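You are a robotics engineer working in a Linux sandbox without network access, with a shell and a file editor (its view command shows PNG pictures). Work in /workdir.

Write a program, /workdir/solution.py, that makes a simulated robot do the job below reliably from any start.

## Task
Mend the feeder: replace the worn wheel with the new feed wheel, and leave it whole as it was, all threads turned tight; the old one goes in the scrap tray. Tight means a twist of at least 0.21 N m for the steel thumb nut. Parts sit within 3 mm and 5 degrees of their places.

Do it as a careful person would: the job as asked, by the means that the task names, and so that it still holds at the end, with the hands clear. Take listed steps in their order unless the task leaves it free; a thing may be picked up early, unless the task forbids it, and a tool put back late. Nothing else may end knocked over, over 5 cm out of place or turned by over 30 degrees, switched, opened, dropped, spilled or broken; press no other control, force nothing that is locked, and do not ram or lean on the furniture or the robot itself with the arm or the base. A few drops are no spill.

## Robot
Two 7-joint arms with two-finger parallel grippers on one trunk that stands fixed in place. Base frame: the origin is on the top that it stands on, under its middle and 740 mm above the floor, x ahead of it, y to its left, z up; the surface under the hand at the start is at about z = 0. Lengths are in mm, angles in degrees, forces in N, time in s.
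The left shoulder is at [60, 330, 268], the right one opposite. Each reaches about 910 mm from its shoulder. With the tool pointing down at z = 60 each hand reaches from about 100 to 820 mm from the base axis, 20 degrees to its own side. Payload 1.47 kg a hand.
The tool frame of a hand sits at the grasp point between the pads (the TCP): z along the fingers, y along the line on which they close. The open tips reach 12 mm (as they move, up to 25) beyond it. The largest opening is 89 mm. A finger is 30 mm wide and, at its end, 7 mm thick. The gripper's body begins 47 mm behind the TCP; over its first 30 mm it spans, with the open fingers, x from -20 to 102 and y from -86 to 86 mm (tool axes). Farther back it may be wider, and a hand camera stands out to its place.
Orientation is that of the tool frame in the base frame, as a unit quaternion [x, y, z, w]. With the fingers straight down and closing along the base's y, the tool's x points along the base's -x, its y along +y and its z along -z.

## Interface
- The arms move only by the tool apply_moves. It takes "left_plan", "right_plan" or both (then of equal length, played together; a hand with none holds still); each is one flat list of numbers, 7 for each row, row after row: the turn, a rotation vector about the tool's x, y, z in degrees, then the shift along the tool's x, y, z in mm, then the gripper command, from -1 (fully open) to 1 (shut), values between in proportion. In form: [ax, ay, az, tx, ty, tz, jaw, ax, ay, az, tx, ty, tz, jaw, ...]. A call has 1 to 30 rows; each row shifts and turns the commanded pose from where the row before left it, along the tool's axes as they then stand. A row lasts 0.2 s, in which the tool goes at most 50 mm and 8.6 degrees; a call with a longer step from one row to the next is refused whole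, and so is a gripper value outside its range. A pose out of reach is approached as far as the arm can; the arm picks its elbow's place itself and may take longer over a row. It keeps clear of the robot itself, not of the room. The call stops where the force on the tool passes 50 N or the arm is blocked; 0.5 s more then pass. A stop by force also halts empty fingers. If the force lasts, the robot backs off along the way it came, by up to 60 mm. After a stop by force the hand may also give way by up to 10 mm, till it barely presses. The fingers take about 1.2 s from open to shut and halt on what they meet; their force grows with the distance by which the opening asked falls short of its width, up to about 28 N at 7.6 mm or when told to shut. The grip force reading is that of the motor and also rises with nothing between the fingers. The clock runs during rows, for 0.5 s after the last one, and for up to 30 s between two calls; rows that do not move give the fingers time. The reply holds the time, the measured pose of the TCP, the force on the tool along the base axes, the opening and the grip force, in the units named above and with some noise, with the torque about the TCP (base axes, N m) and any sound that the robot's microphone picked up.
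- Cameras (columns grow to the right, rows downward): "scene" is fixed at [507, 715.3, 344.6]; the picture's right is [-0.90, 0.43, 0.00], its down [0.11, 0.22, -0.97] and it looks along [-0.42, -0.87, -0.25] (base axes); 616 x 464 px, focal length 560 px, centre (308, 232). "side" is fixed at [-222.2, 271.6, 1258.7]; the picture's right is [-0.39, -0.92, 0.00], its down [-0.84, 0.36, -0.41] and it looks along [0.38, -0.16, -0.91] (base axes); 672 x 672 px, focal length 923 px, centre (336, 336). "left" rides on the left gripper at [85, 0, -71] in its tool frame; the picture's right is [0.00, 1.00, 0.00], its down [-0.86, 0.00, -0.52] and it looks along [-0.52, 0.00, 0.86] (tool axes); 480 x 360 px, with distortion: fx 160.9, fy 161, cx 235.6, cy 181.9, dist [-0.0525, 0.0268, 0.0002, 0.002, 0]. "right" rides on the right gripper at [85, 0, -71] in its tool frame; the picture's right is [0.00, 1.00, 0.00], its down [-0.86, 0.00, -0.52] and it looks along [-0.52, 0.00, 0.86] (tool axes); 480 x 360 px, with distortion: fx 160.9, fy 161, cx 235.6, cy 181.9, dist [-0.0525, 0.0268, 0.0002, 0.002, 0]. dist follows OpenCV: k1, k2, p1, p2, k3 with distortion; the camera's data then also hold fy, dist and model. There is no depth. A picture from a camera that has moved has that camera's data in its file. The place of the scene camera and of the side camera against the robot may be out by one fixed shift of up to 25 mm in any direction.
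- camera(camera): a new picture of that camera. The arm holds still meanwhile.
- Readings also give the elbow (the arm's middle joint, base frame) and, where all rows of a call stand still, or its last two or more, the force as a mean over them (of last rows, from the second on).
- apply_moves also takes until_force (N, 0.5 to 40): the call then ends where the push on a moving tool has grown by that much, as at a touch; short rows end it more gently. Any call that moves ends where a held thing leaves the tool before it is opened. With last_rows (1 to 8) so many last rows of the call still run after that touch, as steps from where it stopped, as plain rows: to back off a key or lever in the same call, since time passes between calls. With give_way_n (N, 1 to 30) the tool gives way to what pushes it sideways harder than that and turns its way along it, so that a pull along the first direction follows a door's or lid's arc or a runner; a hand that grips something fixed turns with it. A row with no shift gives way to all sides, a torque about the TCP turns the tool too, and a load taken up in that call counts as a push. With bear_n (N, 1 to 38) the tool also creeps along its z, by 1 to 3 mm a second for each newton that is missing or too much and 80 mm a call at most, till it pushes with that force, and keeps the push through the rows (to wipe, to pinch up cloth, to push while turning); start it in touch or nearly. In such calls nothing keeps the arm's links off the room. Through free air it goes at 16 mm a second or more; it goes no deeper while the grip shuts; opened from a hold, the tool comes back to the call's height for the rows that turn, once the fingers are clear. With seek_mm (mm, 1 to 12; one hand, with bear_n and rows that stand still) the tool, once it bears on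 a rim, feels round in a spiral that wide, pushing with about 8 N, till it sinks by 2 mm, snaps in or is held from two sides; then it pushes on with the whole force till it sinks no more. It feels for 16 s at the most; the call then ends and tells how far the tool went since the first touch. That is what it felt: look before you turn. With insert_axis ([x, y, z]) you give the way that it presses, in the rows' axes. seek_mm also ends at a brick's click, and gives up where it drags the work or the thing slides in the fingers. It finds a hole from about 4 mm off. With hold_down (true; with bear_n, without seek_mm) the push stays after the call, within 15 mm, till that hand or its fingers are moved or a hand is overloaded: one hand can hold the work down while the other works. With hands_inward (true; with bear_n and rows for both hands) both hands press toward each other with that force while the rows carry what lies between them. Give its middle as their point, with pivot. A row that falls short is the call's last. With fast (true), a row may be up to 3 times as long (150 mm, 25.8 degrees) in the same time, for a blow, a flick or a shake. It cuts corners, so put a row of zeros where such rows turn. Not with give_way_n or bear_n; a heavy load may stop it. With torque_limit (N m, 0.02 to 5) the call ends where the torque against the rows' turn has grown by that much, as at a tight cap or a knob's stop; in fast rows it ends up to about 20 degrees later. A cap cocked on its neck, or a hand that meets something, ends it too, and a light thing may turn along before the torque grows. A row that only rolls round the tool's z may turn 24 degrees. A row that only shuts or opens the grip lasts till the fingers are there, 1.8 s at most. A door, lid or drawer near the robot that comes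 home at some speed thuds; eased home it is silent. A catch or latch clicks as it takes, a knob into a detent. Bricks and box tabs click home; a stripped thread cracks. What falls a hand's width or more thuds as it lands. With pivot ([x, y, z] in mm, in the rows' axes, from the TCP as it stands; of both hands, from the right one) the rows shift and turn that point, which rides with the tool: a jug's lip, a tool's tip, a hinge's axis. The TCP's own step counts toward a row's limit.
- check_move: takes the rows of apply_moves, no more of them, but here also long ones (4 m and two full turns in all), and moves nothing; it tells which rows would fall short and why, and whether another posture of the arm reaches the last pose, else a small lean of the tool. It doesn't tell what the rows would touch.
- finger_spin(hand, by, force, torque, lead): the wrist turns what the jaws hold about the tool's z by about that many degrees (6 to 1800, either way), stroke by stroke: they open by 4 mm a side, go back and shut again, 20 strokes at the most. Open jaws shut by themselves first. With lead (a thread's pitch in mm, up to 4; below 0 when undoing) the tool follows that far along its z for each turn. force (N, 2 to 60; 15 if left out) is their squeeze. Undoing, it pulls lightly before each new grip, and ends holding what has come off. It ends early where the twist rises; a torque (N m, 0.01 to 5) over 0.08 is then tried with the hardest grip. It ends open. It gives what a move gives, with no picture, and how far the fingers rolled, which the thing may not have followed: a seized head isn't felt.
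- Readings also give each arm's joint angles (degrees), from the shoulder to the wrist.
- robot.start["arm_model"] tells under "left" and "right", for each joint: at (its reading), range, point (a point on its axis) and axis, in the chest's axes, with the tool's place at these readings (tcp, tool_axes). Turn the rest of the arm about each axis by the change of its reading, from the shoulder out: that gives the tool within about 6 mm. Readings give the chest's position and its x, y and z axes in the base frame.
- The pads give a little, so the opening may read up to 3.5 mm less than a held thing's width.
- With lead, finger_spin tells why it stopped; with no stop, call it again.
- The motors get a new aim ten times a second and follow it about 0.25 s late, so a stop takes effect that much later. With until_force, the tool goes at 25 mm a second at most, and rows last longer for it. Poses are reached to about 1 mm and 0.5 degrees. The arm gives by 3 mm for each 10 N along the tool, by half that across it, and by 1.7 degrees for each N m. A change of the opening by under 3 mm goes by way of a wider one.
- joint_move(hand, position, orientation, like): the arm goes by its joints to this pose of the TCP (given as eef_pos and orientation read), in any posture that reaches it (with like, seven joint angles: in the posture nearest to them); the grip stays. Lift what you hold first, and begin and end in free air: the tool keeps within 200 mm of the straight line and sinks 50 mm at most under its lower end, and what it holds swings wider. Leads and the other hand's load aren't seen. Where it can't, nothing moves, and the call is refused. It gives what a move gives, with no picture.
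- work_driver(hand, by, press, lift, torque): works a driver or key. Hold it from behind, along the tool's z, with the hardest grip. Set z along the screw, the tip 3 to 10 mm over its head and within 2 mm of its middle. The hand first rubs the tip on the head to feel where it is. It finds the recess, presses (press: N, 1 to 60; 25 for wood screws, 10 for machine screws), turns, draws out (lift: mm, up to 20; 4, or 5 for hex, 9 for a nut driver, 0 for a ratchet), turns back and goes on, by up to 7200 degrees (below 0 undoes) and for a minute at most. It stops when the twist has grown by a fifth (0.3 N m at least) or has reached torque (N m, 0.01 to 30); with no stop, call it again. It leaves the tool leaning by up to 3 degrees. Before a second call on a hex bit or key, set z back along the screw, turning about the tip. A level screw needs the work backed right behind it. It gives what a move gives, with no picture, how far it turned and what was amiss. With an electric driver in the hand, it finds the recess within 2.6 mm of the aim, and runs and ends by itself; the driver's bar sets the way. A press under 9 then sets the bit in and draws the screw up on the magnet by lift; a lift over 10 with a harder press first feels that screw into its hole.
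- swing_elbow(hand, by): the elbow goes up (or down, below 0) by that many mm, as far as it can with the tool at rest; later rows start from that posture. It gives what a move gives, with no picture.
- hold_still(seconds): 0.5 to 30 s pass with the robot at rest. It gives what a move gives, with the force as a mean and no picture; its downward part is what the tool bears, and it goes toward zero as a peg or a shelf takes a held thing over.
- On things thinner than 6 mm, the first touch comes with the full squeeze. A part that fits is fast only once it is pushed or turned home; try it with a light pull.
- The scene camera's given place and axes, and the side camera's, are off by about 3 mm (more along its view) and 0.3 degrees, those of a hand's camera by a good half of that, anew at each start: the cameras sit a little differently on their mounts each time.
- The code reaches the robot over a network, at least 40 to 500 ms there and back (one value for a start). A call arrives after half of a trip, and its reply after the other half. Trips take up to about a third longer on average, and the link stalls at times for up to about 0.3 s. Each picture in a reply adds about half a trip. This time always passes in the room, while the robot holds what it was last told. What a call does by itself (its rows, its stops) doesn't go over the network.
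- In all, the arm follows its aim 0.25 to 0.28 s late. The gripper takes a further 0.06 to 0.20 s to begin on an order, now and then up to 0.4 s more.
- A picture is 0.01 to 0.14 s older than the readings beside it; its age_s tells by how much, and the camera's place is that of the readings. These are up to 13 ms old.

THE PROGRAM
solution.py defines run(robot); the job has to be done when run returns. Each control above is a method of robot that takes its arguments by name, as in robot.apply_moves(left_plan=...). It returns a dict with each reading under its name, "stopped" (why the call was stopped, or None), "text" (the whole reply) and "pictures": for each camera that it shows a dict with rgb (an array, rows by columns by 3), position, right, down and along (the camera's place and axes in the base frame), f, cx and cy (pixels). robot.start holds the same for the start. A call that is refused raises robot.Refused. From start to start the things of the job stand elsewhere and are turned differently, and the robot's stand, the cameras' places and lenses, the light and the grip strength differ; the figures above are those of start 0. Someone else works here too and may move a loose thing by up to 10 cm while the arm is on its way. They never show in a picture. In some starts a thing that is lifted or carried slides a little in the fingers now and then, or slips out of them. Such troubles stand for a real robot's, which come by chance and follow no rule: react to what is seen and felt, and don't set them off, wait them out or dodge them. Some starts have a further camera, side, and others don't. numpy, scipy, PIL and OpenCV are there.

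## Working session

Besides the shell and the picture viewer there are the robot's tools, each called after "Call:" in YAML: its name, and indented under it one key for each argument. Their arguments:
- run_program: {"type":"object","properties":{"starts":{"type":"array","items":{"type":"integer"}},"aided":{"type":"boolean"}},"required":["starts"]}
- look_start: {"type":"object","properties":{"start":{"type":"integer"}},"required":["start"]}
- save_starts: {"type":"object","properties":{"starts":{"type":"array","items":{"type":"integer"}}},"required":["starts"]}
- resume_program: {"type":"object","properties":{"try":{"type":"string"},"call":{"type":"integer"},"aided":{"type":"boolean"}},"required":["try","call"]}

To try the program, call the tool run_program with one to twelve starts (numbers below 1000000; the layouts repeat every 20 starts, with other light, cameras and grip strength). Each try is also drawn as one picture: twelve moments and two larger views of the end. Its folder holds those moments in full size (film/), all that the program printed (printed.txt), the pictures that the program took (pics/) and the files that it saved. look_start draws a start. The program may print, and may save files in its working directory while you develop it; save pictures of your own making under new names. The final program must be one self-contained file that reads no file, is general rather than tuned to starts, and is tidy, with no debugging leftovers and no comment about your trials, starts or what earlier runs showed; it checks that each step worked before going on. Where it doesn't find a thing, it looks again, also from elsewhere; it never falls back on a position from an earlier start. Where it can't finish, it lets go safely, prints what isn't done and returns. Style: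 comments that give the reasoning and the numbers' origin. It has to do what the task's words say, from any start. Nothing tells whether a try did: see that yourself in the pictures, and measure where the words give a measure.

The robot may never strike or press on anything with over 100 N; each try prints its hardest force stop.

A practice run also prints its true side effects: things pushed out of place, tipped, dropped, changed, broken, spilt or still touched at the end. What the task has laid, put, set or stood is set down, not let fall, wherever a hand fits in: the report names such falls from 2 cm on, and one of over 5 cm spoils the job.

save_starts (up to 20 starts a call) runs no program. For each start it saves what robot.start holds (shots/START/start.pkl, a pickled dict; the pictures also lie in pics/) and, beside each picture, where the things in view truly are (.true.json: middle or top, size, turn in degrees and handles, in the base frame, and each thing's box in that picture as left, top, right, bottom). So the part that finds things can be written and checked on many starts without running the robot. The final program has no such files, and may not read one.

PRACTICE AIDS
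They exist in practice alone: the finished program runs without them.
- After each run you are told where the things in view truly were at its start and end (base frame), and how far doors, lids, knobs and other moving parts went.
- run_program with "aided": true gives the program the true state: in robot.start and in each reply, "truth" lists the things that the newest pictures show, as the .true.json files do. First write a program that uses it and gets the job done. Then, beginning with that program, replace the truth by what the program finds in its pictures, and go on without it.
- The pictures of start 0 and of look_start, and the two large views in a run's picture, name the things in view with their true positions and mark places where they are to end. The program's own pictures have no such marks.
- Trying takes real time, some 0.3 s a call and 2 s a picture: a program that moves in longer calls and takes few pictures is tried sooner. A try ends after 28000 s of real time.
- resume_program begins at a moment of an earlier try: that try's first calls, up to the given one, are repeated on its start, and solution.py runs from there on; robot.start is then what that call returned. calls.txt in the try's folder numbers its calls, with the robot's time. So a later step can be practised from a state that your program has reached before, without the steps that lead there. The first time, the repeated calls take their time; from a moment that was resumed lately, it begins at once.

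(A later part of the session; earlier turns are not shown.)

```bash
cd /workdir; sed -n 1,330p solution.py
```

```text
"""Mend the wire feeder: swap the worn wheel for the new feed wheel.

The order is the leaflet's, first backward and then forward: thumb nuts, cover and collar come
off and are parked on the table, the worn wheel goes into the scrap tray, then the new wheel,
the collar, the cover and the nuts go on. The left hand does all of it and sees with its own
camera; the right arm waits at the side.

Lengths are in mm, angles in degrees, forces in N, twists in N m, all in the base frame unless
said otherwise. The hand's attitude is given by its yaw (where its camera side points, seen from
above) and its lean about the line on which the fingers close (0 is straight down; above 0 the
camera side is raised).
"""
from contextlib import suppress
from dataclasses import dataclass
from functools import partial
from itertools import product

import cv2
import numpy as np
from scipy.ndimage import distance_transform_edt, gaussian_filter1d, map_coordinates
from scipy.optimize import least_squares
from scipy.spatial.transform import Rotation


class Mishap(Exception):
    """A step did not work out; it may be tried again."""


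# -------------------------------------------------------------------------------------- geometry

def wrap(angle, period=360.):
    return (angle + period / 2) % period - period / 2


def bearing(vector):
    return np.degrees(np.arctan2(vector[1], vector[0]))


def apart(a, b):
    """The distance between points, seen from above."""
    return np.linalg.norm(np.asarray(a)[..., :2] - np.asarray(b)[..., :2], axis=-1)


def grid(xs, ys):
    return np.stack(np.meshgrid(xs, ys, indexing='ij'), -1)


def at_height(xy, z):
    xy = np.asarray(xy, float)[..., :2]
    return np.concatenate([xy, np.broadcast_to(z, xy.shape[:-1])[..., None]], -1)


def ring(radius, count=48):
    angles = np.linspace(0, 2 * np.pi, count, endpoint=False)
    return radius * np.stack([np.cos(angles), np.sin(angles)], -1)


def disc(radius, bottom, top, middle=(0, 0)):
    return np.vstack([at_height(ring(radius, 24) + middle, z) for z in (bottom, top)])


def box(xs, ys, zs):
    return np.array(list(product(xs, ys, zs)), float)


class Pose:
    """A frame, given by its origin and by how it is turned about z, then its y, then its x."""

    def __init__(self, place, yaw=0., pitch=0., roll=0., axes=None):
        self.place = np.array(place, float)
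        self.axes = Rotation.from_euler('ZYX', [yaw, pitch, roll], degrees=True).as_matrix() \
            if axes is None else axes

    def __call__(self, points):
        """Where points lie that are given in this frame."""
        return self.place + np.asarray(points, float) @ self.axes.T

    def __matmul__(self, other):
        return Pose(self(other.place), axes=self.axes @ other.axes)

    def inverse(self):
        return Pose(-self.place @ self.axes, axes=self.axes.T)

    def moved(self, shift=(0, 0, 0), turn=(0, 0, 0)):
        """Shifted, and turned about its origin by a rotation vector, both in the base's axes."""
        turn = Rotation.from_rotvec(np.array(turn, float), degrees=True).as_matrix()
        return Pose(self.place + shift, axes=turn @ self.axes)

    def putting(self, point, place):
        """Shifted so that a point given in this frame lies at a place."""
        return self.moved(place - self(point))

    @property
    def z(self):
        return self.place[2]

    @property
    def yaw(self):
        return bearing(self.axes[:, 0])

    @property
    def lean(self):
        return np.degrees(np.arcsin(np.clip(self.axes[2, 0], -1, 1)))

    @property
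    def tilt(self):
        return np.degrees(np.arccos(np.clip(self.axes[2, 2], -1, 1)))


def hand_pose(place, yaw, lean=0., bank=0.):
    return Pose(place, yaw, -lean, 180 + bank)


# ------------------------------------------------------------------------------------ the things

# All sizes were measured with the hand camera and by touch. A solid is a list of convex pieces.
# The feeder's own frame has the origin on the table under the cover's middle, x toward the motor.
SHAFT = (-23., 0.)       # the feed wheel's; the corners of its hex point along x
STUDS = ((-31., -72.), (-31., 72.))
SHAFT_TOP, STUD_TOP = 87., 97.
ROLLER_COLLAR = disc(11, 66, SHAFT_TOP, (30, 0))
DECK_TOP = box((-74, 63), (-95, 95), (43,))
FEEDER = [box((-85, 70), (-111, 111), (0, 8)),                        # foot plate
          box((-74, 63), (-95, 95), (8, 43)),                         # deck
          box((60, 136), (-24, 24), (0, 56)),                         # motor
          box((-4, 11), (42, 95), (43, 62)),                          # wire guides
          box((-4, 11), (-95, -42), (43, 62)),
          disc(26, 48, 66, (30, 0)), ROLLER_COLLAR,                     # pinch roller
          disc(8, 43, 48, SHAFT), disc(4, 48, SHAFT_TOP, SHAFT),
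          *(disc(7, 43, 84, stud) for stud in STUDS), *(disc(3, 84, STUD_TOP, stud) for stud in STUDS)]
COVER_SIZE = (98., 180.)
HUB_RADIUS = 16.3        # the wheels' steel hub
BORE_RADIUS = 7.         # halfway between the flats and the corners of their hex bore
# The leaflet stands loose behind the motor and leans back. Its frame has the origin in the middle
# of its lower edge and x to the back.
LEAFLET_LENGTH, LEAFLET_TOP, LEAFLET_SLOPE = 420., 265., np.tan(np.radians(60))
TRAY_SIZE = (110., 130.)
TRAY_RIM, TRAY_FLOOR = 28., 4.
TRAY = [box((-55, 55), (-65, 65), (0, TRAY_FLOOR)),
        *(box((51 * s, 55 * s), (-65, 65), (0, TRAY_RIM)) for s in (1, -1)),
        *(box((-55, 55), (61 * s, 65 * s), (0, TRAY_RIM)) for s in (1, -1))]
# The mast, the plate at its foot, and each arm's flange and column, as high as the fingers are;
# farther up the robot keeps clear of itself.
MAST = [disc(50, 0, 115), box((0, 78), (-36, 36), (0, 115))]
ROBOT = MAST + [disc(r, 0, top, (60, y)) for y in (330, -330) for r, top in ((65, 16), (52, 115))]
WALL_X = 580.            # the wall behind the table is at least this far off

TIGHT = 0.21         # what the task asks of a thumb nut
THREAD_PITCH = 1.    # M6
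THREAD_TURNS = 6.5   # from the stud's tip to the cover

# Lowest and highest hue (degrees), saturation and value, once the picture is balanced so that the
# green mat has its usual colour MAT.
MAT = (80., 108., 96.)
COLOURS = {'mat': ((115, .14, .12), (190, 1, 9)),
           'yellow': ((40, .3, .3), (72, 1, 9)),
           'brass': ((33, .3, .06), (66, 1, 9)),
           'glaring brass': ((40, .07, .8), (70, 1, 9)),
           'orange': ((12, .45, .22), (39, 1, 9)),
           'brown': ((11, .2, .08), (34, .62, .62)),
           'red': ((-20, .35, .15), (10, 1, 9))}


@dataclass(eq=False)
class Part:
    """A part's own frame has the origin in the middle of its underside.

    Its state is one of
      mounted  on its shaft or studs
      loose    upright on the mat
      astray   found in any other place or attitude
      held     in the hand, in a known way
      askew    in the hand, but it may sit anyhow
      lost     it has to be looked for
    """
    name: str
    colour: str
    solid: list          # the first piece is the one that shows its colour from above
    width: float         # between the pads
    seat: tuple          # its place in the feeder's frame
    state: str = 'mounted'
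    pose: Pose = None    # as last seen or left
    hold: Pose = None    # its pose in the tool's frame, while in the hand
    turns: float = 0.    # of a nut on its stud: how far it is from the cover

    def __post_init__(self):
        self.points = np.vstack(self.solid)
        self.middle = self.solid[0].mean(0)
        self.bottom, self.top = self.solid[0][:, 2].min(), self.solid[0][:, 2].max()
        self.radius = apart(self.points, (0, 0)).max()
        self.is_nut, self.is_cover = self.colour == 'black', self.colour == 'yellow'
        self.is_wheel = self.colour in ('orange', 'brown')
        # A fallen cover may be taken the wrong way round, which puts its handle 7 mm off.
        self.opening = self.width + (28 if self.is_cover else 14)
        # The turn after which it is the same again; the wheels have a hex bore.
        self.period = 360 if self.is_cover else 60 if self.is_wheel else 1
        # The line along which the pads touch it, drawn into its middle.
        handle = self.solid[-1].mean(0)[:2], self.top, self.solid[-1][:, 2].max()
        xy, low, high = handle if self.is_cover else ((0, 0), self.bottom, self.top)
        self.spine = np.linspace((*xy, low), (*xy, high), 5)
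        # The pitches at which it can rest on a level floor; at 50 a nut leans on head and neck.
        self.rests = (0,) if self.is_cover else (0, 50, 90, 180) if self.is_nut else (0, 90)

    @property
    def placed(self):
        return self.state in ('mounted', 'loose', 'astray')

    def lowest(self, pose):
        return pose(self.points)[:, 2].min()


def feeder_parts():
    nut = [disc(14, 6, 16), disc(8.5, 0, 16)]   # knurled head and neck
    cover = [box((-49, 49), (-90, 90), (0, 4)), box((-2.5, 9.5), (-23, 23), (0, 27))]   # plate and handle
    return [Part('first thumb nut', 'black', nut, 28, (*STUDS[0], 89)),
            Part('second thumb nut', 'black', nut, 28, (*STUDS[1], 89)),
            Part('cover', 'yellow', cover, 12, (0, 0, 84)),
            Part('collar', 'brass', [disc(11, 0, 17)], 22, (*SHAFT, 66)),
            Part('worn wheel', 'brown', [disc(26, 0, 18)], 52, (*SHAFT, 48)),
            Part('feed wheel', 'orange', [disc(26, 0, 18)], 52, (*SHAFT, 48), 'lost')]


# ---------------------------------------------------------------------------------------- seeing

# Where the wide open fingers are in the hand camera's picture.
OPEN_FINGERS = np.int32([[(155, 195), (190, 195), (190, 285), (70, 285)],
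                         [(325, 195), (288, 195), (288, 285), (410, 285)]])


class View:
    """A picture of the hand camera, with the means to project points into it."""

    def __init__(self, picture, mount):
        rgb = picture['rgb'].astype(np.float32)
        rgb[280:] = 0   # the gripper's own body, which mirrors the mat
        # The mat fills much of every picture, so it serves as the grey card.
        hue, saturation, _ = cv2.split(cv2.cvtColor(rgb / 255, cv2.COLOR_RGB2HSV))
        mat = (hue > 100) & (hue < 190) & (saturation > .18)
        if mat.mean() > .03:
            gains = np.float32(MAT) / np.median(rgb[mat], axis=0)
            rgb = np.minimum(rgb * gains, 255 * gains.min())   # what is burnt out stays white
        self.rgb = rgb / 255
        u, _, vt = np.linalg.svd(np.array([picture[k] for k in ('right', 'down', 'along')], float))
        self.given_axes, self.given_place = u @ vt, np.array(picture['position'], float)
        self.focal = np.array([picture['f'], picture.get('fy', picture['f'])])
        self.centre = np.array([picture['cx'], picture['cy']])
        self.distortion = picture.get('dist', np.zeros(5))
        self.set_mount(mount)

    def set_mount(self, mount):
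        """mount: how the camera truly sits against its given pose; a shift and a turn, in its axes."""
        self.place = self.given_place + mount[:3] @ self.given_axes
        self.axes = Rotation.from_rotvec(mount[3:], degrees=True).as_matrix() @ self.given_axes

    def project(self, points):
        q = (points - self.place) @ self.axes.T
        depth = np.maximum(q[..., 2], 1.)
        x, y = q[..., 0] / depth, q[..., 1] / depth
        r2 = np.minimum(x * x + y * y, 4)   # beyond the picture's corners the lens model means nothing
        k1, k2, p1, p2, k3 = self.distortion
        gain = 1 + r2 * (k1 + r2 * (k2 + r2 * k3))
        pixels = np.stack([x * gain + 2 * p1 * x * y + p2 * (r2 + 2 * x * x),
                           y * gain + 2 * p2 * x * y + p1 * (r2 + 2 * y * y)], -1)
        return pixels * self.focal + self.centre

    def colours(self, points):
        """The colours seen at a 2-D array of points; black outside the picture."""
        return sample(self.rgb, self.project(points))

    def contrast(self, colour):
        """A grey picture in which things of this colour stand out from what is round them."""
        if colour == 'brass':
            # Its top is often far brighter than its side, so brightness is divided out.
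            return (self.rgb[..., 0] - self.rgb[..., 2]) / (self.rgb.sum(-1) + .1)
        if colour == 'brown':
            # It lies between the green of the mat and the red of the tray, so only the hue tells.
            return cv2.GaussianBlur(np.float32(coloured(self.rgb, colour)), (0, 0), .8)
        weights = {'yellow': (.5, .5, -1), 'orange': (1, -.5, -.5), 'black': (0, -1, 0)}[colour]
        # The lens blurs light, not grey levels; with this power an edge stays where it is.
        return self.rgb ** 1.4 @ np.float32(weights)


def sample(picture, pixels):
    return cv2.remap(picture, np.ascontiguousarray(pixels, np.float32), None, cv2.INTER_LINEAR)


def coloured(rgb, colour):
    hsv = cv2.cvtColor(rgb, cv2.COLOR_RGB2HSV)
    if colour == 'black':
        # Black steel may shine grey, but it is never as green or as bright as the mat.
        value = hsv[..., 2]
        return (value > .005) & (value < .42) & (rgb[..., 1] - rgb[..., 0] < .02 + .08 * value) \
            & (rgb[..., 0] - rgb[..., 2] < .04)
    hsv[..., 0] = (hsv[..., 0] + 60) % 360 - 60
    return np.any([np.all((hsv >= low) & (hsv <= high), -1)
                   for name, (low, high) in COLOURS.items() if name.endswith(colour)], 0)


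def patches(view, colour, z, near, reach, step):
    """The box round each patch of a colour, taken to lie at z: middle, short and long side, the
    short side's bearing, and how much of the box the patch's hull fills."""
    k = np.arange(-reach, reach, step)
    points = grid(near[0] + k, near[1] + k)
    mask = coloured(view.colours(at_height(points, z)), colour).astype(np.uint8)
    mask = cv2.morphologyEx(mask, cv2.MORPH_OPEN, np.ones((3, 3), np.uint8))
    for contour in cv2.findContours(mask, cv2.RETR_EXTERNAL, cv2.CHAIN_APPROX_SIMPLE)[0]:
        hull = cv2.convexHull(points[contour[:, 0, 1], contour[:, 0, 0]].astype(np.float32))
        middle, (a, b), angle = cv2.minAreaRect(hull)
        if min(a, b) > 8:
            yield (np.array(middle), min(a, b) + step, max(a, b) + step,
                   angle if a < b else angle + 90, cv2.contourArea(hull) / (a * b))


def circles(middle, radii, count=48):
    """Level circles round a point, one in each row."""
    return middle + at_height([ring(radius, count) for radius in radii], 0)


def share(view, colour, points):
    return coloured(view.colours(points), colour).mean()


def outline_of(part):
    """Points along the edges of a part's top face, in its frame; their outward normals; how far
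    the side face goes down from each; and 1 or -1 as the part's colour lies inside or outside."""
    thickness = part.top - part.bottom
    if part.is_cover:
        a, b = np.array(COVER_SIZE) / 2
        rows = [(s * a, t, s, 0, thickness, 1) for s in (1, -1) for t in np.arange(4 - b, b - 3, 3)]
        rows += [(t, s * b, 0, s, thickness, 1) for s in (1, -1) for t in np.arange(4 - a, a - 3, 3)]
```

```bash
cd /workdir; sed -n 330,700p solution.py
```

```text
        rows += [(t, s * b, 0, s, thickness, 1) for s in (1, -1) for t in np.arange(4 - a, a - 3, 3)]
    else:
        # Grooves and knurls make the round parts look half a millimetre smaller.
        edges = [(part.radius - .5, thickness, 1)] + [(HUB_RADIUS, 0, -1)] * part.is_wheel
        rows = [(*radius * normal, *normal, depth, sense) for radius, depth, sense in edges for normal in ring(1)]
    rows = np.array(rows)
    return at_height(rows, part.top), at_height(rows[:, 2:], 0), rows[:, 4], rows[:, 5]


def outline_in(view, outline, pose):
    """Where an outline lies in a picture, and the direction there in which the part's colour ends."""
    points, normals, depth, sense = outline
    points, normals, up = pose(points), normals @ pose.axes.T, pose.axes[:, 2]
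    # Where the camera sees a side face, the silhouette is that face's lower edge.
    facing = np.sum((view.place - points) * normals, 1) > 0
    points -= (facing * depth)[:, None] * up
    pixels = view.project(points)
    along = view.project(points + .05 * np.cross(up, normals)) - pixels
    along /= np.maximum(np.linalg.norm(along, axis=1, keepdims=True), 1e-9)
    return pixels, along[:, ::-1] * (-1, 1) * sense[:, None]


def edges_near(contrast, pixels, directions, reach):
    """The steepest fall of a contrast picture within reach (px) of each point, and which are real."""
    offsets = np.arange(-reach - 2, reach + 2.1, .25)
    line = pixels[:, None] + offsets[:, None] * directions[:, None]
    profile = map_coordinates(contrast, [line[..., 1], line[..., 0]], order=1, cval=np.nan)
    fall = -4 * gaussian_filter1d(profile, 3, axis=1, order=1, mode='nearest')
    in_picture = np.isfinite(fall).all(1)
    fall = np.nan_to_num(fall)
    peak = 8 + np.argmax(fall[:, 8:-8], 1)
    a, b, c = (fall[np.arange(len(fall)), peak + i] for i in (-1, 0, 1))
    # A hidden stretch of the outline shows only noise, far weaker than the stretches in view.
    real = in_picture & (b >= np.maximum(a, c)) & (b > max(.008, .2 * np.percentile(b, 80)))
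    offset = offsets[peak] + .125 * (a - c) / np.minimum(a - 2 * b + c, -1e-9)
    return pixels + offset[:, None] * directions, real


def fit_edges(views, part, guess, doubt, calibrate=False):
    """Fit the outline of a part whose pose is nearly known to its edges in one or more pictures.

    doubt: how far the guess may be off along and about x, y and z. Returns the pose, the share of
    the outline that was found within half a pixel, and (with calibrate) the camera's mount.
    """
    outline = outline_of(part)
    contrasts = [view.contrast(part.colour) for view in views]
    # Unknown are the pose, how far blur moves all edges outward (px), and perhaps the mount, which
    # the robot's description puts within about 2 mm and 0.2 degrees.
    doubt = np.r_[doubt, .3, [2, 2, 2, .25, .25, .25] * calibrate]

    def predict(x):
        for view in views:
            if calibrate:
                view.set_mount(x[7:])
            yield outline_in(view, outline, guess.moved(x[:3], x[3:6]))

    def misses(x):
        return np.concatenate([(np.sum((edge - pixels) * directions, 1) - x[6])[real]
                               for (edge, real), (pixels, directions) in zip(found, predict(x))])

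    def rough_cost(u):
        return np.r_[misses(u * doubt), u]

    def fine_cost(u):
        # Edges are good to a quarter pixel; the logarithm keeps false ones from pulling.
        miss = misses(u * doubt) / .25
        return np.r_[.5 * np.sign(miss) * np.sqrt(np.log1p(miss ** 2)), u]

    u = np.zeros(len(doubt))
    for reach in (7, 4, 2, 2) if part.is_cover else (4, 3, 2):
        found = [edges_near(c, *where, reach) for c, where in zip(contrasts, predict(u * doubt))]
        # A rough start has many points far from their edges, so first let all of them pull.
        if reach > 2:
            u = least_squares(rough_cost, u, loss='soft_l1').x
        u = least_squares(fine_cost, u).x
    x = u * doubt
    return guess.moved(x[:3], x[3:6]), np.sum(np.abs(misses(x)) < .5) / (len(outline[0]) * len(views)), x[7:]


def by_its_bore(view, wheel, pose):
    """A wheel's pose turned so that its x points at a corner of the hex bore. On a circle between
    flats and corners the bore shows six times, so the phase of the sixth harmonic tells."""
    grey = view.colours(pose(circles((0, 0, wheel.top), BORE_RADIUS + np.array([-.4, 0, .4]), 72))).mean((0, 2))
    darkness = -np.minimum(grey, np.percentile(grey, 70))   # without the glints on the bore's edge
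    return pose @ Pose((0, 0, 0), -np.degrees(np.angle(np.fft.rfft(darkness)[6])) / 6)


def spot_cover(view, cover, floor, near):
    """The pose of the cover lying flat on this level, if the picture shows all of it, or None."""
    for middle, short, long, yaw, fill in patches(view, 'yellow', floor + cover.top, near, 450, 2.):
        # The steel deck mirrors the cover and may add to the patch.
        if -16 < short - COVER_SIZE[0] < 36 and -16 < long - COVER_SIZE[1] < 36 and fill > .8:
            pose, found, _ = fit_edges([view], cover, Pose([*middle, floor], yaw), (5, 5, 0, 0, 0, 3))
            # The stud holes, or the nuts over them, tell its one long side from the other.
            poses = pose, pose @ Pose((0, 0, 0), 180)
            holes = np.vstack([circles((*stud, cover.top), (1, 2, 3)) for stud in STUDS])
            light = [view.colours(way(holes)).mean() for way in poses]
            if found > .3 and 0 < min(light) < .85 * max(light):
                return poses[np.argmin(light)]
    return None


def spot_round(view, part, floor, near, reach):
    """The poses of the round parts of this kind that stand upright on this level, nearest first."""
    size = 2 * part.radius
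    guesses = [near[:2]]
    for middle, short, long, _, _ in patches(view, part.colour, floor + part.middle[2], near, reach, 1.):
        # Seen aslant, a part looks longer by its height times the slant.
        if .7 * size < short < 1.25 * size and long < 1.25 * size + part.top * apart(middle, view.place) / view.place[2]:
            guesses.append(middle)
    poses = []
    for guess in guesses:
        pose, found, _ = fit_edges([view], part, Pose([*guess, floor]), (5, 5, 0, 0, 0, 0))
        face = pose(circles((0, 0, part.top), part.radius * np.array([.72, .8])))
        beyond = part.radius + part.top * apart(guess, view.place) / view.place[2]
        # The leaflet shows all these parts too, but on white paper.
        if found > .3 and share(view, part.colour, face) > .4 \
                and share(view, 'red' if floor else 'mat', circles(pose.place, (beyond + 6, beyond + 12))) > .25:
            poses.append(by_its_bore(view, part, pose) if part.is_wheel else pose)
    return sorted(poses, key=lambda pose: apart(pose.place, near))


def spot_tray(view):
    """The tray's pose and whether all of it is in view, or None."""
    best = None
    for middle, short, long, yaw, _ in patches(view, 'red', TRAY_RIM, view.place, 500, 2.):
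        # The near walls add some 5 mm to the rim's size.
        error = abs(short - 5 - TRAY_SIZE[0]) + abs(long - 5 - TRAY_SIZE[1])
        if short > 60 and error < 80 and (best is None or error < best[0]):
            best = error, Pose([*middle, 0], yaw)
    return best and (best[1], best[0] < 18)


def on_leaflet(ys, zs):
    return np.array([(z / LEAFLET_SLOPE, y, z) for y, z in product(ys, zs)])


def spot_leaflet(views, feeder):
    """The leaflet's pose: that in which the mat ends along its lower and its sloping edges."""
    mats = [np.float32(coloured(view.rgb, 'mat')) for view in views]

    def rim(inset):
        end = LEAFLET_LENGTH / 2 - inset
        lower = on_leaflet(np.linspace(-end, end, 15), (0,)) + (inset, 0, 0)
        return np.vstack([lower, on_leaflet((-end, end), range(20, 120, 20))])

    # Guesses of x, y and yaw: first coarse ones all over the room behind the motor, then fine ones.
    best = np.array([*feeder((200, 0, 0))[:2], 0])
    for steps, inset in ((10, 25, 3), 16), ((2, 5, .5), 4):
        guesses = best + steps * box(range(-9, 10), range(-12, 13), range(-8, 9))
        axes, scores = Rotation.from_euler('Z', guesses[:, 2:], degrees=True).as_matrix(), 0
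        for sign, (view, mat) in product((1, -1), zip(views, mats)):
            points = at_height(guesses, 0)[:, None] + rim(-sign * inset) @ axes.transpose(0, 2, 1)
            scores += sign * sample(mat, view.project(points)).sum(1)
        best = guesses[scores > scores.max() - 1].mean(0)
    return Pose(at_height(best, 0), best[2])


class Search:
    """The search for a part that may lie anyhow, in pictures from several sides.

    A guess is a row of the part's middle, yaw, pitch and roll. Its score is the share of its
    silhouette that runs along an edge with the part's colour inside; about 0.8 if it is right.
    """

    def __init__(self, part, views, scenery, ground):
        """scenery: convex pieces, lowest first, each with whether it might be taken for the part.
        ground: tells how high the known things reach at some points."""
        self.part, self.views, self.ground, self.masks = part, views, ground, []
        self.random = np.random.default_rng()
        for view in views:
            blank = np.zeros(view.rgb.shape[:2], np.float32)
            for points, alike in scenery:
                cv2.fillConvexPoly(blank, cv2.convexHull(np.int32(view.project(points).round())), float(alike))
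            cv2.fillPoly(blank, OPEN_FINGERS, 1.)
            self.masks.append(cv2.GaussianBlur(coloured(view.rgb, part.colour) * (1 - blank), (0, 0), .7))
        if part.is_cover:
            corners = np.array([(1, -1), (1, 1), (-1, 1), (-1, -1)]) * COVER_SIZE / 2
            sides = np.linspace(corners, np.roll(corners, -1, 0), 9, axis=1).reshape(-1, 2)
            rims, normals = [at_height(sides, z) for z in (part.bottom, part.top)], np.repeat(ring(1, 4), 9, 0)
        else:
            # Their edges are rounded, so they look a little smaller than they are.
            rims, normals = part.points.reshape(-1, 24, 3), ring(1, 24)
            rims = rims - at_height(.4 * normals, 0) + np.sign(part.middle - rims) * (0, 0, 1.2)
        self.rims, self.normals = np.array(rims) - part.middle, at_height(normals, 0)

    def slopes(self, view, blur):
        """For each pixel the direction in which the part's colour falls off, of length 1 on an edge."""
        # The new wheel's side may lie in deep shade, like that of the collar.
        contrast = view.contrast('brass' if self.part.colour == 'orange' else self.part.colour)
        slope = -np.dstack(np.gradient(cv2.GaussianBlur(contrast, (0, 0), blur))[::-1])
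        size = 2 * int(2 * blur) + 3
        steepest = cv2.dilate(np.linalg.norm(slope, axis=-1), np.ones((size, size)))
        return slope / (steepest + .004 / blur)[..., None]   # the added slope is that of the grain

    def silhouettes(self, view, middles, axes):
        """In each direction round the part's axis, the pixel of the rim that stands out farthest."""
        to_camera = (view.place - middles)[:, None] @ axes - self.rims[0]
        outward = self.normals * np.abs(to_camera[..., 2:])
        outward[..., 2] = -np.sign(to_camera[..., 2]) * np.sum(to_camera * self.normals, -1)
        farthest = np.einsum('gnk,rnk->gnr', outward, self.rims).argmax(-1)
        points = self.rims[farthest, np.arange(len(self.normals))]
        return view.project(middles[:, None] + points @ axes.transpose(0, 2, 1))

    def scores(self, guesses, slopes):
        axes, scores = Rotation.from_euler('ZYX', guesses[:, 3:], degrees=True).as_matrix(), []
        inset = .15 if self.part.is_wheel else .25   # a wheel's colour is only that of its tyre
        for view, slope, mask in zip(self.views, slopes, self.masks):
            corners = self.silhouettes(view, guesses[:, :3], axes)
            sides = corners - np.roll(corners, 1, 1)
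            edge, normals = corners - sides / 2, sides[..., ::-1] * (1, -1)
            radii = edge - edge.mean(1, keepdims=True)
            normals *= np.sign(np.sum(normals * radii, (1, 2), keepdims=True))
            fits = np.maximum(np.sum(sample(slope, edge) * normals, -1), 0) * sample(mask, edge - inset * radii)
            scores.append(fits.sum(1) / (np.linalg.norm(sides, axis=-1).sum(1) + 1e-6))
        points = guesses[:, None, :3] + self.rims.reshape(-1, 3)[::2] @ axes.transpose(0, 2, 1)
        sunk = np.max(self.ground(points) - points[..., 2], 1)
        # In all but its three best pictures it may be hidden, but it can't be inside another thing.
        return np.sort(scores, 0)[-3:].mean(0) - .03 * np.clip(sunk - 3, 0, 12)

    def climb(self, guesses, free=1):
        """Better the best guesses by small steps at random, in ever sharper pictures. Returns the
        score and pose of the very best. free: 1 for each column that may change."""
        radius = self.part.radius
        coarse = max(1, radius / 26)
        for keep, blur, step in ((200, 2.5 * coarse, 4 * coarse), (50, 2, 3), (20, .8, 1), (10, .8, .4)):
            slopes = [self.slopes(view, blur) for view in self.views]
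            guesses = guesses[np.argsort(-self.scores(guesses, slopes))[:keep]]
            for _ in range(8):
                shape = len(guesses), 1000 // keep
                steps = self.random.normal(0, step, (*shape, 6)) * np.linspace(0, 1, shape[1])[:, None]
                tried = guesses[:, None] + steps * np.repeat((1, 120 / radius), 3) * free
                scores = self.scores(tried.reshape(-1, 6), slopes).reshape(shape)
                guesses = tried[np.arange(len(tried)), scores.argmax(1)]
        best = guesses[scores.max(1).argmax()]
        return scores.max(), Pose((0, 0, 0), *best[3:]).putting(self.part.middle, best[:3])

    def anyhow(self, places, count=4000):
        """The best pose in any attitude, starting from those places at which its colour shows."""
        # A spot of about its size counts, a wide expanse of the colour does not.
        spots = [np.subtract(*(cv2.GaussianBlur(mask, (0, 0), k * self.part.radius) for k in (.25, .75)))
                 for mask in self.masks]
        votes = sum(sample(spot.clip(0), view.project(places)) for view, spot in zip(self.views, spots))
        votes = votes.ravel().astype(float) ** 4 + 1e-12
        middles = self.random.choice(places.reshape(-1, 3), count, p=votes / votes.sum())
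        widest = (180, 35, 35) if self.part.is_cover else (180, 180, 0)
        return self.climb(np.c_[middles, self.random.uniform(-1, 1, (count, 3)) * widest])

    def resting(self, near, floor, pitch):
        """The best pose near a point among those that rest on a level floor with this pitch."""
        part, pose = self.part, Pose((0, 0, 0), 0, pitch)
        z = floor + pose(part.middle)[2] - part.lowest(pose) - 1.2 * np.sin(np.radians(pitch))   # on a rounded edge
        guesses = np.array([(*near[:2], z, yaw, pitch, 0) for yaw in range(0, 360, 15)])
        score, pose = self.climb(guesses, (1, 1, 0, 1, 0, 0))
        if part.colour == 'brass' and pitch == 0:
            # Its silhouette is much the same in any attitude, but only upright it shows its dark bore.
            greys = [view.colours(pose(circles((0, 0, part.top), (1, 7.5)))).mean((1, 2)) for view in self.views]
            score += .15 * np.mean([bore < .7 * face for bore, face in greys]) - .05
        return score, pose
# ---------------------------------------------------------------------------------------- moving

TRAVEL_Z = 170.      # a carried part then passes over the cover's handle by 25 mm
LOW_Z = 137.         # and here over the studs by 12 mm
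OVERVIEW_Z = LEAFLET_TOP + 55
WRIST_SWING = 120.   # the wrist's free roll either way from "camera away from the shoulder"
SHOULDER_Z = 268.
WRIST_BACK = 247.    # from the TCP to the wrist's joints
LEANS = (-30., 58.)  # beyond these the camera or the wrist comes too near the table
CAMERA_SWING = 130.  # how far the camera stands out from the tool's axis
FINGER_GAP = 3.5     # between the fingertips and what the gripped part stands on


def fingertip(opening):
    """How far the tips reach beyond the TCP; the fingers swing on links, so it varies."""
    return np.interp(opening, (0, 22, 40, 52, 60, 70, 89), (24.3, 25.4, 24.3, 22.7, 21.2, 18.8, 12.4))


def hand_points(opening):
    """Points on the skin of the hand, in the tool's frame: fingers, links, camera and wrist."""
    tip = fingertip(opening)
    corners = np.array([(0, tip), (8, tip), (12, 0), (22, -22), (42, -47), (42, -77)])
    finger = np.vstack([np.linspace(a, b, 6, endpoint=False) for a, b in zip(corners, corners[1:])])
    points = [(x, side * (opening / 2 + out), z) for side in (-1, 1) for x in range(-15, 16, 5) for out, z in finger]
    body = at_height(grid(np.arange(-20, 103, 6.1), np.arange(-24, 25, 6)), -44).reshape(-1, 3)
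    return np.vstack([points, body, *(at_height(ring(r, 72), z) for r, z in ((50, -77), (55, -160), (130, -246)))])


def over(hand, z):
    """The pose at height z on the hand's way down to a pose, or up from it. The way is upright,
    except that fingers which point back toward the arm's column come in along themselves."""
    way = hand.axes[:, 2] if hand.lean < -5 else np.array([0, 0, 1])
    return hand.moved(way * (z - hand.z) / way[2])


class Arm:
    def __init__(self, robot, side, table):
        self.robot, self.side, self.table = robot, side, table
        self.shoulder = np.array([60., 330. if side == 'left' else -330.])
        self.reading = robot.start
        self.jaw = -1.
        self.load_width = None   # while something is being carried

    def read(self, name):
        return np.array(self.reading[f'{self.side}_{name}'], float)

    @property
    def pose(self):
        return Pose(self.read('eef_pos'), axes=Rotation.from_quat(self.read('orientation')).as_matrix())

    @property
    def width(self):
        return self.read('gripper_width')

    @property
    def tangled(self):
        """Whether the elbow has sunk to one side or the wrist has flipped, as after a leaning grip."""
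        joints = self.read('joint angles')
        return abs(joints[2]) > 60 or abs(joints[4]) > 90 or joints[5] < 10

    def outward(self, place):
        """The yaw at which the wrist is in the middle of its range."""
        return bearing(place[:2] - self.shoulder)

    def cramp(self, hand):
        """By how much the wrist is so near the shoulder that the elbow has to swing out and down."""
        return max(0., 280 - np.linalg.norm(hand((0, 0, -WRIST_BACK)) - (*self.shoulder, SHOULDER_Z)))

    def twist(self, hand):
        return wrap(hand.yaw - self.outward(hand.place))

    def rows(self, poses):
        steps = [start.inverse() @ end for start, end in zip(poses, poses[1:])]
        return [[*Rotation.from_matrix(step.axes).as_rotvec(degrees=True), *step.place, self.jaw] for step in steps]

    def way(self, goal, via, step, turn=8.):
        """Poses from the measured one by way of some places to a goal. The wrist's twist changes
        evenly on the way, so it never passes the end of its range."""
        start = self.pose
        chain = np.vstack([start.place, *via, goal.place])
        run = np.r_[0, np.cumsum(np.linalg.norm(np.diff(chain, axis=0), axis=1) + 1e-6)]
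        attitudes = [(self.twist(hand), hand.lean, bearing(-hand.axes[2, :0:-1])) for hand in (start, goal)]
        count = max(1, int(np.ceil(run[-1] / step)))
        while True:
            places = np.c_[tuple(np.interp(np.linspace(0, run[-1], count + 1), run, axis) for axis in chain.T)]
            poses = [hand_pose(place, self.outward(place) + twist, lean, bank)
                     for place, (twist, lean, bank) in zip(places, np.linspace(*attitudes, count + 1))]
            if np.linalg.norm(np.array(self.rows(poses))[:, :3], axis=1).max() <= turn:
                return poses
            count += 1

    def straight(self, place, step):
        """Rows that shift the tool to a place without turning it."""
        way = self.pose.inverse()(place)
        count = max(1, int(np.ceil(np.linalg.norm(way) / step)))
        return [[0, 0, 0, *(way / count), self.jaw]] * count

    def roll(self, angle, step=24., sink=0.):
        """Rows that turn the tool about its own axis, clockwise from above, and sink as they go."""
        count = max(1, int(np.ceil(abs(angle) / step)))
        return [[0, 0, angle / count, 0, 0, sink / count, self.jaw]] * count

    def plan(self, rows):
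        return {f'{self.side}_plan': [float(v) for row in rows for v in row]}

    def play(self, rows, **guard):
        """Run rows; returns why they were stopped, or None."""
        for first in range(0, len(rows), 30):
            self.reading = self.robot.apply_moves(**self.plan(rows[first:first + 30]), **guard)
            stopped = self.reading['stopped']
            # The width of a nut varies by 2 mm as the pads settle between its knurls.
            if self.load_width and (self.width < self.load_width - 4 or 'left the tool' in str(stopped)):
```

```bash
cd /workdir; sed -n 700,1120p solution.py
```

```text
            if self.load_width and (self.width < self.load_width - 4 or 'left the tool' in str(stopped)):
                raise Mishap('the part slipped in the fingers')
            if stopped:
                break
        return stopped

    def check_arrival(self, place, stopped=None):
        # A move that falls short is not reported as stopped, so the place is checked too.
        if stopped or np.linalg.norm(self.pose.place - place) > 10:
            raise Mishap(f'the {self.side} arm did not get to {np.round(place)}: {stopped or "it fell short"}')

    def move(self, goal, via=()):
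        """Go through free air."""
        self.check_arrival(goal.place, self.play(self.rows(self.way(goal, via, 25. if self.load_width else 40.))))

    def settle(self, goal):
        """Go to a pose, and work off what friction in the joints leaves beyond their 0.7 mm of play."""
        for _ in range(4):
            now = self.pose
            if apart(goal.place, now.place) < .7 and abs(goal.z - now.z) < 1 and abs(wrap(goal.yaw - now.yaw)) < 1:
                break
            self.move(goal)

    def feel(self, z, force, step=2.):
        """Go up or down to z, or till the hand meets something; returns whether it did.

        The arm stops a quarter second late, which at 10 mm/s adds some 8 N. Friction in the joints
        may feel like a touch, so a touch counts only when a second try gets no farther.
        """
        for _ in range(8):
            before, goal = self.pose.z, over(self.pose, z).place
            if not self.play(self.straight(goal, step), until_force=force):
                self.check_arrival(goal)
                return False
            if abs(self.pose.z - before) < 1.:
                break
            step = min(step, 1.) if abs(self.pose.z - z) < 25 else step
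        return True

    def seek(self, width):
        """Let the arm feel round in a spiral till the held part sinks onto its pin."""
        self.play([[0] * 6 + [self.jaw]] * 3, bear_n=6, seek_mm=width)

    def set_opening(self, opening):
        """The fingers go to this opening during the next move."""
        self.jaw = 1 - 2 * opening / 89

    def jaws(self, opening):
        """Move the fingers alone, and wait for them; 0 is the hardest grip."""
        self.load_width = None
        self.set_opening(opening)
        self.play([[0] * 6 + [self.jaw]])

    def clear_of_robot(self, xy):
        """The nearest place at which hand and load stay clear of the arm's column and of the mast."""
        for post in (self.shoulder, np.zeros(2)):
            xy = post + (xy[:2] - post) * max(1., 185 / apart(xy, post))
        return xy

    def route(self, goal, z=TRAVEL_Z):
        """The places by which the hand goes up, and across to a pose at height z or above; over
        the leaflet if that is in the way."""
        start, table, hand = self.pose, self.table, hand_points(89)
        line = np.linspace(start.place[:2], goal.place[:2], 9)
        detour = map(self.clear_of_robot, line[1:-1]) if apart(line[0], line[-1]) > 90 else ()
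        route = at_height([line[0], *detour, line[-1]], max(z, start.z, goal.z))
        heights = table.swollen(table.leaflet, 10)
        if not all(table.clear(pose(hand), heights) for pose in self.way(goal.putting((0, 0, 0), route[-1]), route, 40.)):
            route[:, 2] = max(route[0, 2], OVERVIEW_Z)
        return route

    def rise(self, z=TRAVEL_Z):
        if self.pose.z < z - 3:
            self.move(over(self.pose, z))

    def travel(self, goal, z=TRAVEL_Z):
        """Go to a pose at height z or above, and turn the hand on the way across."""
        self.rise(z)
        route = self.route(goal, z)
        self.move(goal.putting((0, 0, 0), route[-1]), route)
        if route[-1, 2] > goal.z + 5:
            self.move(goal)

    def reaches(self, goal):
        """Whether the arm can travel to over a pose and come down to it."""
        above = over(goal, TRAVEL_Z)
        rows = self.rows(self.way(above, self.route(above), 60., 20.) + [goal])
        return len(rows) <= 30 and 'fall short' not in self.robot.check_move(**self.plan(rows))['text']

    def unfold(self, goal, posture):
        """Go by the joints to a pose high up, in the posture nearest to these joint angles."""
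        # A joint move swings the camera round and may sink by 50 mm, so the hand first goes up
        # and is drawn in, away from the wall. For that the wrist must not be at its end.
        wrist = self.read('joint angles')[6]
        if abs(wrist) > 150:
            self.play(self.roll(wrist - np.clip(wrist, -130, 130)))
        away = self.pose.place[:2] - self.shoulder
        for xy in self.pose.place[:2], self.shoulder + away * np.clip(np.hypot(*away), 230, 320) / np.hypot(*away):
            self.play(self.straight([*xy, max(goal.z, self.pose.z)], 40))
        self.reading = self.robot.joint_move(hand=self.side, position=goal.place.tolist(), like=list(posture),
                                             orientation=Rotation.from_matrix(goal.axes).as_quat().tolist())
        self.check_arrival(goal.place)


# ------------------------------------------------------------------------------------- the table

class Table:
    """A map of where the mat has been seen, from which follows how high things stand."""
    CELL, CORNER = 2.5, np.array([-250., -550.])

    def __init__(self):
        self.cells = self.CORNER + self.CELL * grid(np.arange(380), np.arange(530))
        self.bare = np.zeros(self.cells.shape[:2], bool)
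        self.leaflet = np.zeros(self.bare.shape, np.float32)

    def index(self, points):
        cell = np.round((points[..., :2] - self.CORNER) / self.CELL).astype(int)
        return tuple(np.moveaxis(np.clip(cell, 0, np.array(self.bare.shape) - 1), -1, 0))

    def note(self, view):
        sharp = apart(self.cells, view.place) < 2 * view.place[2]
        self.bare |= sharp & coloured(view.colours(at_height(self.cells, 0)), 'mat')

    def note_leaflet(self, pose):
        """What is behind it is out of bounds too. Its pose is good to 5 mm."""
        x, y, _ = np.moveaxis(pose.inverse()(at_height(self.cells, 0)), -1, 0)
        self.leaflet[:] = np.clip(LEAFLET_SLOPE * (x + 3), 0, LEAFLET_TOP) * (np.abs(y) < LEAFLET_LENGTH / 2 + 5)

    def swollen(self, heights, margin):
        size = 2 * round(margin / self.CELL) + 1
        return cv2.dilate(heights, cv2.getStructuringElement(cv2.MORPH_ELLIPSE, (size, size)))

    def known(self, pieces):
        """The height of the highest of some pieces in each cell."""
        heights = np.zeros(self.bare.shape, np.float32)
        for piece in sorted(pieces, key=lambda points: points[:, 2].max()):
            hull = cv2.convexHull(np.stack(self.index(piece)[::-1], -1).astype(np.int32))
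            cv2.fillConvexPoly(heights, hull, float(piece[:, 2].max()))
        return heights

    def room(self, pieces):
        """How far each cell is from some pieces and from all else that stands on the mat."""
        return self.CELL * distance_transform_edt((self.known(pieces) == 0) & (self.unknown(pieces) < 5))

    def clear(self, points, heights):
        return np.all(points[:, 2] > heights[self.index(points)] + 1)

    def unknown(self, pieces):
        """Heights to reckon with besides those of some pieces. Where neither they nor the mat were
        seen stands something else, which is taken to rise by 2 mm for each mm."""
        explained = self.bare | (self.swollen(self.known(pieces), 12) > 0) | (self.leaflet > 0)
        return np.float32(np.clip(2 * (self.CELL * distance_transform_edt(~explained) - 3), self.leaflet, LEAFLET_TOP))


# --------------------------------------------------------------------------------------- the job

def upright_lean(part, hold):
    """The lean of the hand at which a part held like this stands most nearly upright."""
    axis = hold.axes[:, 2]
    middle = np.mean(LEANS)
    # The collar and the wheels are the same either way up.
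    period = 360 if part.is_nut or part.is_cover else 180
    return np.clip(middle + wrap(np.degrees(np.arctan2(axis[0], -axis[2])) - middle, period), *LEANS)


def off_upright(part, pose):
    return pose.tilt if part.is_nut or part.is_cover else min(pose.tilt, 180 - pose.tilt)


def setting_down(part, hold, place, yaw):
    """The hand's pose when the held part, or else a fingertip, has come down on a place."""
    hand = hand_pose((0, 0, 0), yaw, upright_lean(part, hold))
    tips = hand([(x, 0, fingertip(part.width)) for x in (-15, 15)])
    lowest = min(part.lowest(hand @ hold), tips[:, 2].min() - 2)
    return hand.moved(place - at_height(hand(hold(part.middle)), lowest))


def grip_on(part, pose, yaw, lean=0., gap=FINGER_GAP):
    """The hand's pose with a part between its pads and the fingertips a gap above what it is on.
    For the cover, the hand's attitude is given in the cover's frame and the pads take the handle."""
    contact, floor = (part.solid[1].mean(0), part.top) if part.is_cover else (pose(part.middle), part.lowest(pose))
    # When the hand leans, a corner of the 30 mm wide pads is their lowest point. The contact comes
    # as near to the pads' middle line as it can while 4 mm from their end, or equally far from both.
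    rise, sin, cos = contact[2] - floor - gap, max(abs(np.sin(np.radians(lean))), 1e-3), np.cos(np.radians(lean))
    across = min(15, max((rise - 4 * cos) / sin, rise / (sin + cos)))
    on_pad = (np.sign(lean) * (across - 15), 0, fingertip(part.width) - (rise - across * sin) / cos)
    hand = hand_pose(contact, yaw, lean).putting(on_pad, contact)
    return pose @ hand if part.is_cover else hand


def bite(part, hold):
    """How far within the edges of the pads a held part touches them on average, up to 8 mm."""
    by_its_ends = abs(hold.axes[1, 2]) > .7
    x, _, z = hold(circles(part.middle, [.6 * part.radius], 8)[0] if by_its_ends else part.spine).T
    return np.clip(np.minimum(15 - np.abs(x), fingertip(part.width) - z), 0, 8).mean()


def misfit(part, hold):
    """Below 1 if a part that is held like this can go on the feeder. Round the shaft the fingers
    have room only along the wire, so the hex has to lie square in the hand."""
    pose = hand_pose((0, 0, 0), -90 * part.is_cover) @ hold
    return max(off_upright(part, pose) / 3.5, abs(wrap(pose.yaw, part.period)) / 12)


class Job:
    def __init__(self, robot):
        self.robot = robot
        self.table = Table()
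        self.arm = Arm(robot, 'left', self.table)
        self.mount = np.zeros(6)
        self.feeder = self.tray = self.leaflet = None
        self.rescues = []   # the grips that were tried on parts gone astray
        self.parts = feeder_parts()
        *self.nuts, self.cover, self.collar, self.worn, self.wheel = self.parts

    def seat(self, part):
        return self.feeder @ Pose(part.seat)

    def pieces(self, but=None):
        """All that is known to stand on the table, perhaps leaving out one part."""
        solids = [(self.feeder, FEEDER), (self.tray, TRAY)]
        solids += [(p.pose, p.solid) for p in self.parts if p is not but and p.placed]
        return ROBOT + [pose(piece) for pose, solid in solids for piece in solid]

    # ---- looking

    def look(self):
        view = View(self.robot.camera(camera='left')['pictures']['left'], self.mount)
        self.table.note(view)
        return view

    def lookout(self, xy, z, twist):
        """A pose to look from, moved as far as needed to keep off the robot and the wall."""
        xy = self.arm.clear_of_robot(np.array([min(xy[0], WALL_X - CAMERA_SWING - 10), xy[1]], float))
        return hand_pose([*xy, z], self.arm.outward(xy) + twist)

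    def look_from(self, xy, z, twist):
        self.arm.travel(self.lookout(xy, z, twist))
        return self.look()

    def views_round(self, place, z):
        """Slanting pictures of a place from all sides; from high up where the leaflet may be near."""
        arm, table, points = self.arm, self.table, hand_points(89)
        arm.rise()
        for twist in -110, -40, 40, 110:
            xy = hand_pose(place, arm.outward(place) + twist)((40, 0, 0))
            hand = self.lookout(xy, z, twist)
            if not table.clear(hand(points), table.swollen(table.unknown(self.pieces()), 20)):
                hand = self.lookout(xy, OVERVIEW_Z, twist)
            if arm.reaches(hand):
                arm.travel(hand)
                yield self.look()

    def overviews(self):
        """Pictures from high up, from one place after another, that together show the whole table."""
        for x, y, twist in ((290, 100, 45), (230, 200, -52), (300, -120, 20), (260, 420, -20),
                            (380, 100, -90), (200, 30, 100)):
            yield self.look_from((x, y), OVERVIEW_Z, twist)

    def see(self, part, view, reach):
        """Note where a part stands on the mat, if this picture shows it within reach of where it was."""
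        near = view.place if part.pose is None else part.pose.place
        if part.is_cover:
            pose = spot_cover(view, part, 0, near)
        else:
            # The two nuts look alike, so one that stands where the other was left is the other.
            twins = [p.pose.place for p in self.nuts if p is not part and part.is_nut and p.state == 'loose']
            pose = next((pose for pose in spot_round(view, part, 0, near, reach)
                         if all(apart(pose.place, twin) > 10 for twin in twins)), None)
        if pose is not None:
            yaw = 0 if part.pose is None else part.pose.yaw
            part.state, part.pose = 'loose', Pose(pose.place, yaw + wrap(pose.yaw - yaw, part.period))
        return pose is not None

    def see_tray(self, view):
        """Note where the tray stands; returns whether this picture shows all of it."""
        pose, whole = spot_tray(view) or (None, False)
        if whole or self.tray is None:
            self.tray = pose
        return whole

    def find_tray(self):
        if not any(self.see_tray(self.look_from(self.tray.place, OVERVIEW_Z, twist)) for twist in (60, -60)) \
                and not any(map(self.see_tray, self.overviews())):
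            raise Mishap('the scrap tray is nowhere to be seen')

    def survey(self):
        """Find the feeder, the new wheel, the tray and the leaflet, and how the camera sits on the hand."""
        views, pose = [], None
        self.arm.set_opening(89)
        for view in self.overviews():
            views.append(view)
            self.see(self.wheel, view, 450)
            self.see_tray(view)
            pose = pose or spot_cover(view, self.cover, self.cover.seat[2], view.place)
            if len(views) > 1 and pose and self.wheel.pose and self.tray:
                break
        else:
            raise Mishap('the feeder, the new wheel or the tray is nowhere to be seen')
        # The camera's place is given only to 2 mm, and the fits have half a millimetre of play.
        # Its error turns with the hand while the cover stays, so views from all round part the two.
        self.arm.set_opening(50)
        for twist in (-110, 0, 110):
            hand = hand_pose((0, 0, 0), self.arm.outward(pose.place) + twist)
            self.arm.travel(hand.putting((50, 0, 0), at_height(pose.place, TRAVEL_Z)))
            views.append(self.look())
        pose, found, mount = fit_edges(views[:2] + views[-3:], self.cover, pose, (5, 5, 0, 0, 0, 2), True)
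        if found < .4:
            raise Mishap('the views of the cover do not agree')
        self.feeder, self.mount = Pose(at_height(pose.place, 0), pose.yaw), mount
        self.leaflet = spot_leaflet(views, self.feeder)
        self.table.note_leaflet(self.leaflet)
        for part in self.parts:
            if part.state == 'mounted':
                part.pose = self.seat(part)

    def scenery(self, part):
        """The pieces that might be taken for a part, and those that hide them, lowest first."""
        # The leaflet has drawings of all the parts. It goes in strips, as some may be behind the camera.
        ys = np.linspace(-LEAFLET_LENGTH / 2, LEAFLET_LENGTH / 2, 8)
        pieces = [(self.leaflet(on_leaflet(strip, (5, 130))), True) for strip in zip(ys, ys[1:])]
        pieces += [(self.feeder(ROLLER_COLLAR), True)]
        if part is self.collar and self.cover.placed:
            pieces += [(self.cover.pose(self.cover.solid[0]), True)]
        if part.is_nut:
            # In the shade anything looks black, except for the cover's plate and the deck.
            pieces += [(piece, True) for piece in (*MAST, *map(self.feeder, FEEDER))] + [(self.feeder(DECK_TOP), False)]
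            pieces += [(other.pose(piece), piece is not self.cover.solid[0])
                       for other in self.parts if other.placed for piece in other.solid]
        return sorted(pieces, key=lambda piece: piece[0][:, 2].max())

    def likeliest_pose(self, part, views, ruled_out):
        """The score and pose with which a fallen part fits some pictures best."""
        table, pieces = self.table, self.pieces()
        heights, size = table.known(pieces), min(part.radius, 30)
        ground = -table.swollen(-heights, 5)   # the things' outlines are known only so well
        search = Search(part, views, self.scenery(part) + [(pose(part.points), True) for pose in ruled_out],
                        lambda points: ground[table.index(points)])
        # It rests on the mat or on something known.
        low, high = -table.swollen(-heights, size), table.swollen(heights, size)
        cells = np.flatnonzero((table.unknown(pieces) < 2 * size) & (low < 120))[::3]
        zs = np.linspace(low.flat[cells] + 5, np.minimum(high.flat[cells], 120) + size, 8).ravel()
        places = at_height(np.tile(table.cells.reshape(-1, 2)[cells], (8, 1)), zs)
        score, pose = search.anyhow(np.resize(places, (len(places) // 1000 + 1, 1000, 3)))
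        # Seen from above, a slight tilt hardly shows. So unless a pose that leans on something fits
        # clearly better, the part is taken to rest on a level floor.
        middle = pose(part.middle)
        levels = np.unique(heights[apart(table.cells, middle) < part.radius + 3])
        floors = [z for z in levels if abs(part.lowest(pose) - z) < 10 or len(levels) == 1]
        fits = [search.resting(middle, floor, pitch) for floor, pitch in product(floors, part.rests)]
        return max(fits + [(score - .08, pose)] * (len(levels) > 1), key=lambda fit: fit[0])

    def locate(self, part):
        """Look for a part that may have fallen anywhere and in any attitude: round where it was
        last, then from high up, and each time closely at what looks most like it."""
        self.arm.set_opening(89)
        place, overviews, finds, searched = part.pose.place, [], [], []
        for _ in range(6):
            views = list(self.views_round(place, TRAVEL_Z + 70 * part.is_cover))
            if len(views) > 1:
                score, pose = self.likeliest_pose(part, views, [find[1] for find in finds])
                if apart(pose.place, place) < 70:
                    finds.append((score, pose, views))
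                    # Other things score up to 0.3, and the part not much more if it is half hidden.
                    if score > .45:
                        break
                elif score > .3:
                    place = pose.place
                    continue
            overviews = overviews or list(self.overviews())
            searched.append(Pose(place))
            place = self.likeliest_pose(part, overviews, searched + [find[1] for find in finds])[1].place
        score, pose, views = max(finds, key=lambda find: find[0], default=(0, None, None))
        if score < .3:
            raise Mishap(f'the {part.name} is nowhere to be seen')
        self.take_stock(part, pose, views)

    def take_stock(self, part, pose, views):
        """Tell from a part's pose what state it is in."""
        middle, seat = pose(part.middle), self.seat(part)
        part.state, part.pose = 'astray', pose
        level = min(pose.tilt, 180 - pose.tilt) < (6 if part.is_cover else 15)
        upright = Pose((0, 0, 0), pose.yaw).putting(part.middle, middle)
        # A round part that is in line with its pin can only be on it.
        if apart(middle, seat.place) < 4 and (not part.is_cover or level and abs(wrap(pose.yaw - seat.yaw, 180)) < 4):
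            part.state, part.pose = 'mounted', seat.moved((0, 0, max(0, upright.z - seat.z)))
            # Too many turns only bring on the pull that tells when the nut is off.
            part.turns = min((upright.z - seat.z) / THREAD_PITCH + 1.5, THREAD_TURNS)
        elif level and abs(upright.z) < 1:
            any(self.see(part, view, 60) for view in views)

    # ---- finding room for the hand

    def choose(self, options, part, opening):
        """Of some poses of the hand, each with a cost, the best that has room and that the arm
        reaches, or None."""
        table, hand, ranked = self.table, hand_points(opening), []
        self.arm.rise(LOW_Z)
        heights = np.maximum(table.known(self.pieces(part)), table.unknown(self.pieces()))
        margins = {0: 20, 2.5: 5, 5: 3, 12: 1.5, 22: 0}   # each with what it costs to have no more
        maps = [table.swollen(heights, margin) for margin in margins]
        for cost, pose in options:
            twist = abs(self.arm.twist(pose))
            if twist < WRIST_SWING + 10:
                points = np.vstack([over(pose, pose.z + up)(hand) for up in (0, 20, 50)[:3 if pose.lean < -5 else 1]])
                prices = [price for top, price in zip(maps, margins.values()) if table.clear(points, top)]
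                # A hand that leans back toward its shoulder is at its most cramped on the way down.
                cramp = self.arm.cramp(over(pose, 100)) if pose.lean > 5 else 0
                ranked += [(cost + twist / 60 + cramp / 8 + min(prices), pose)] if prices else []
        return next((pose for _, pose in sorted(ranked, key=lambda option: option[0])[:150]
                     if self.arm.reaches(pose)), None)

    def yaws_round(self, pose, first):
        """Yaws all round for a grip. Close by its column the arm reaches only straight outward."""
        return *(first + np.arange(0, 360, 15)), self.arm.outward(pose.place)

    def neat_grips(self, part):
        """The ways to take a loose part, with a cost for each that leaves more to do."""
        yaws = (-90, 90) if part.is_cover else self.yaws_round(part.pose, part.pose.yaw)
        for yaw, lean in product(yaws, (0, -15, -30, 30)):
            hand = grip_on(part, part.pose, yaw, lean)
```

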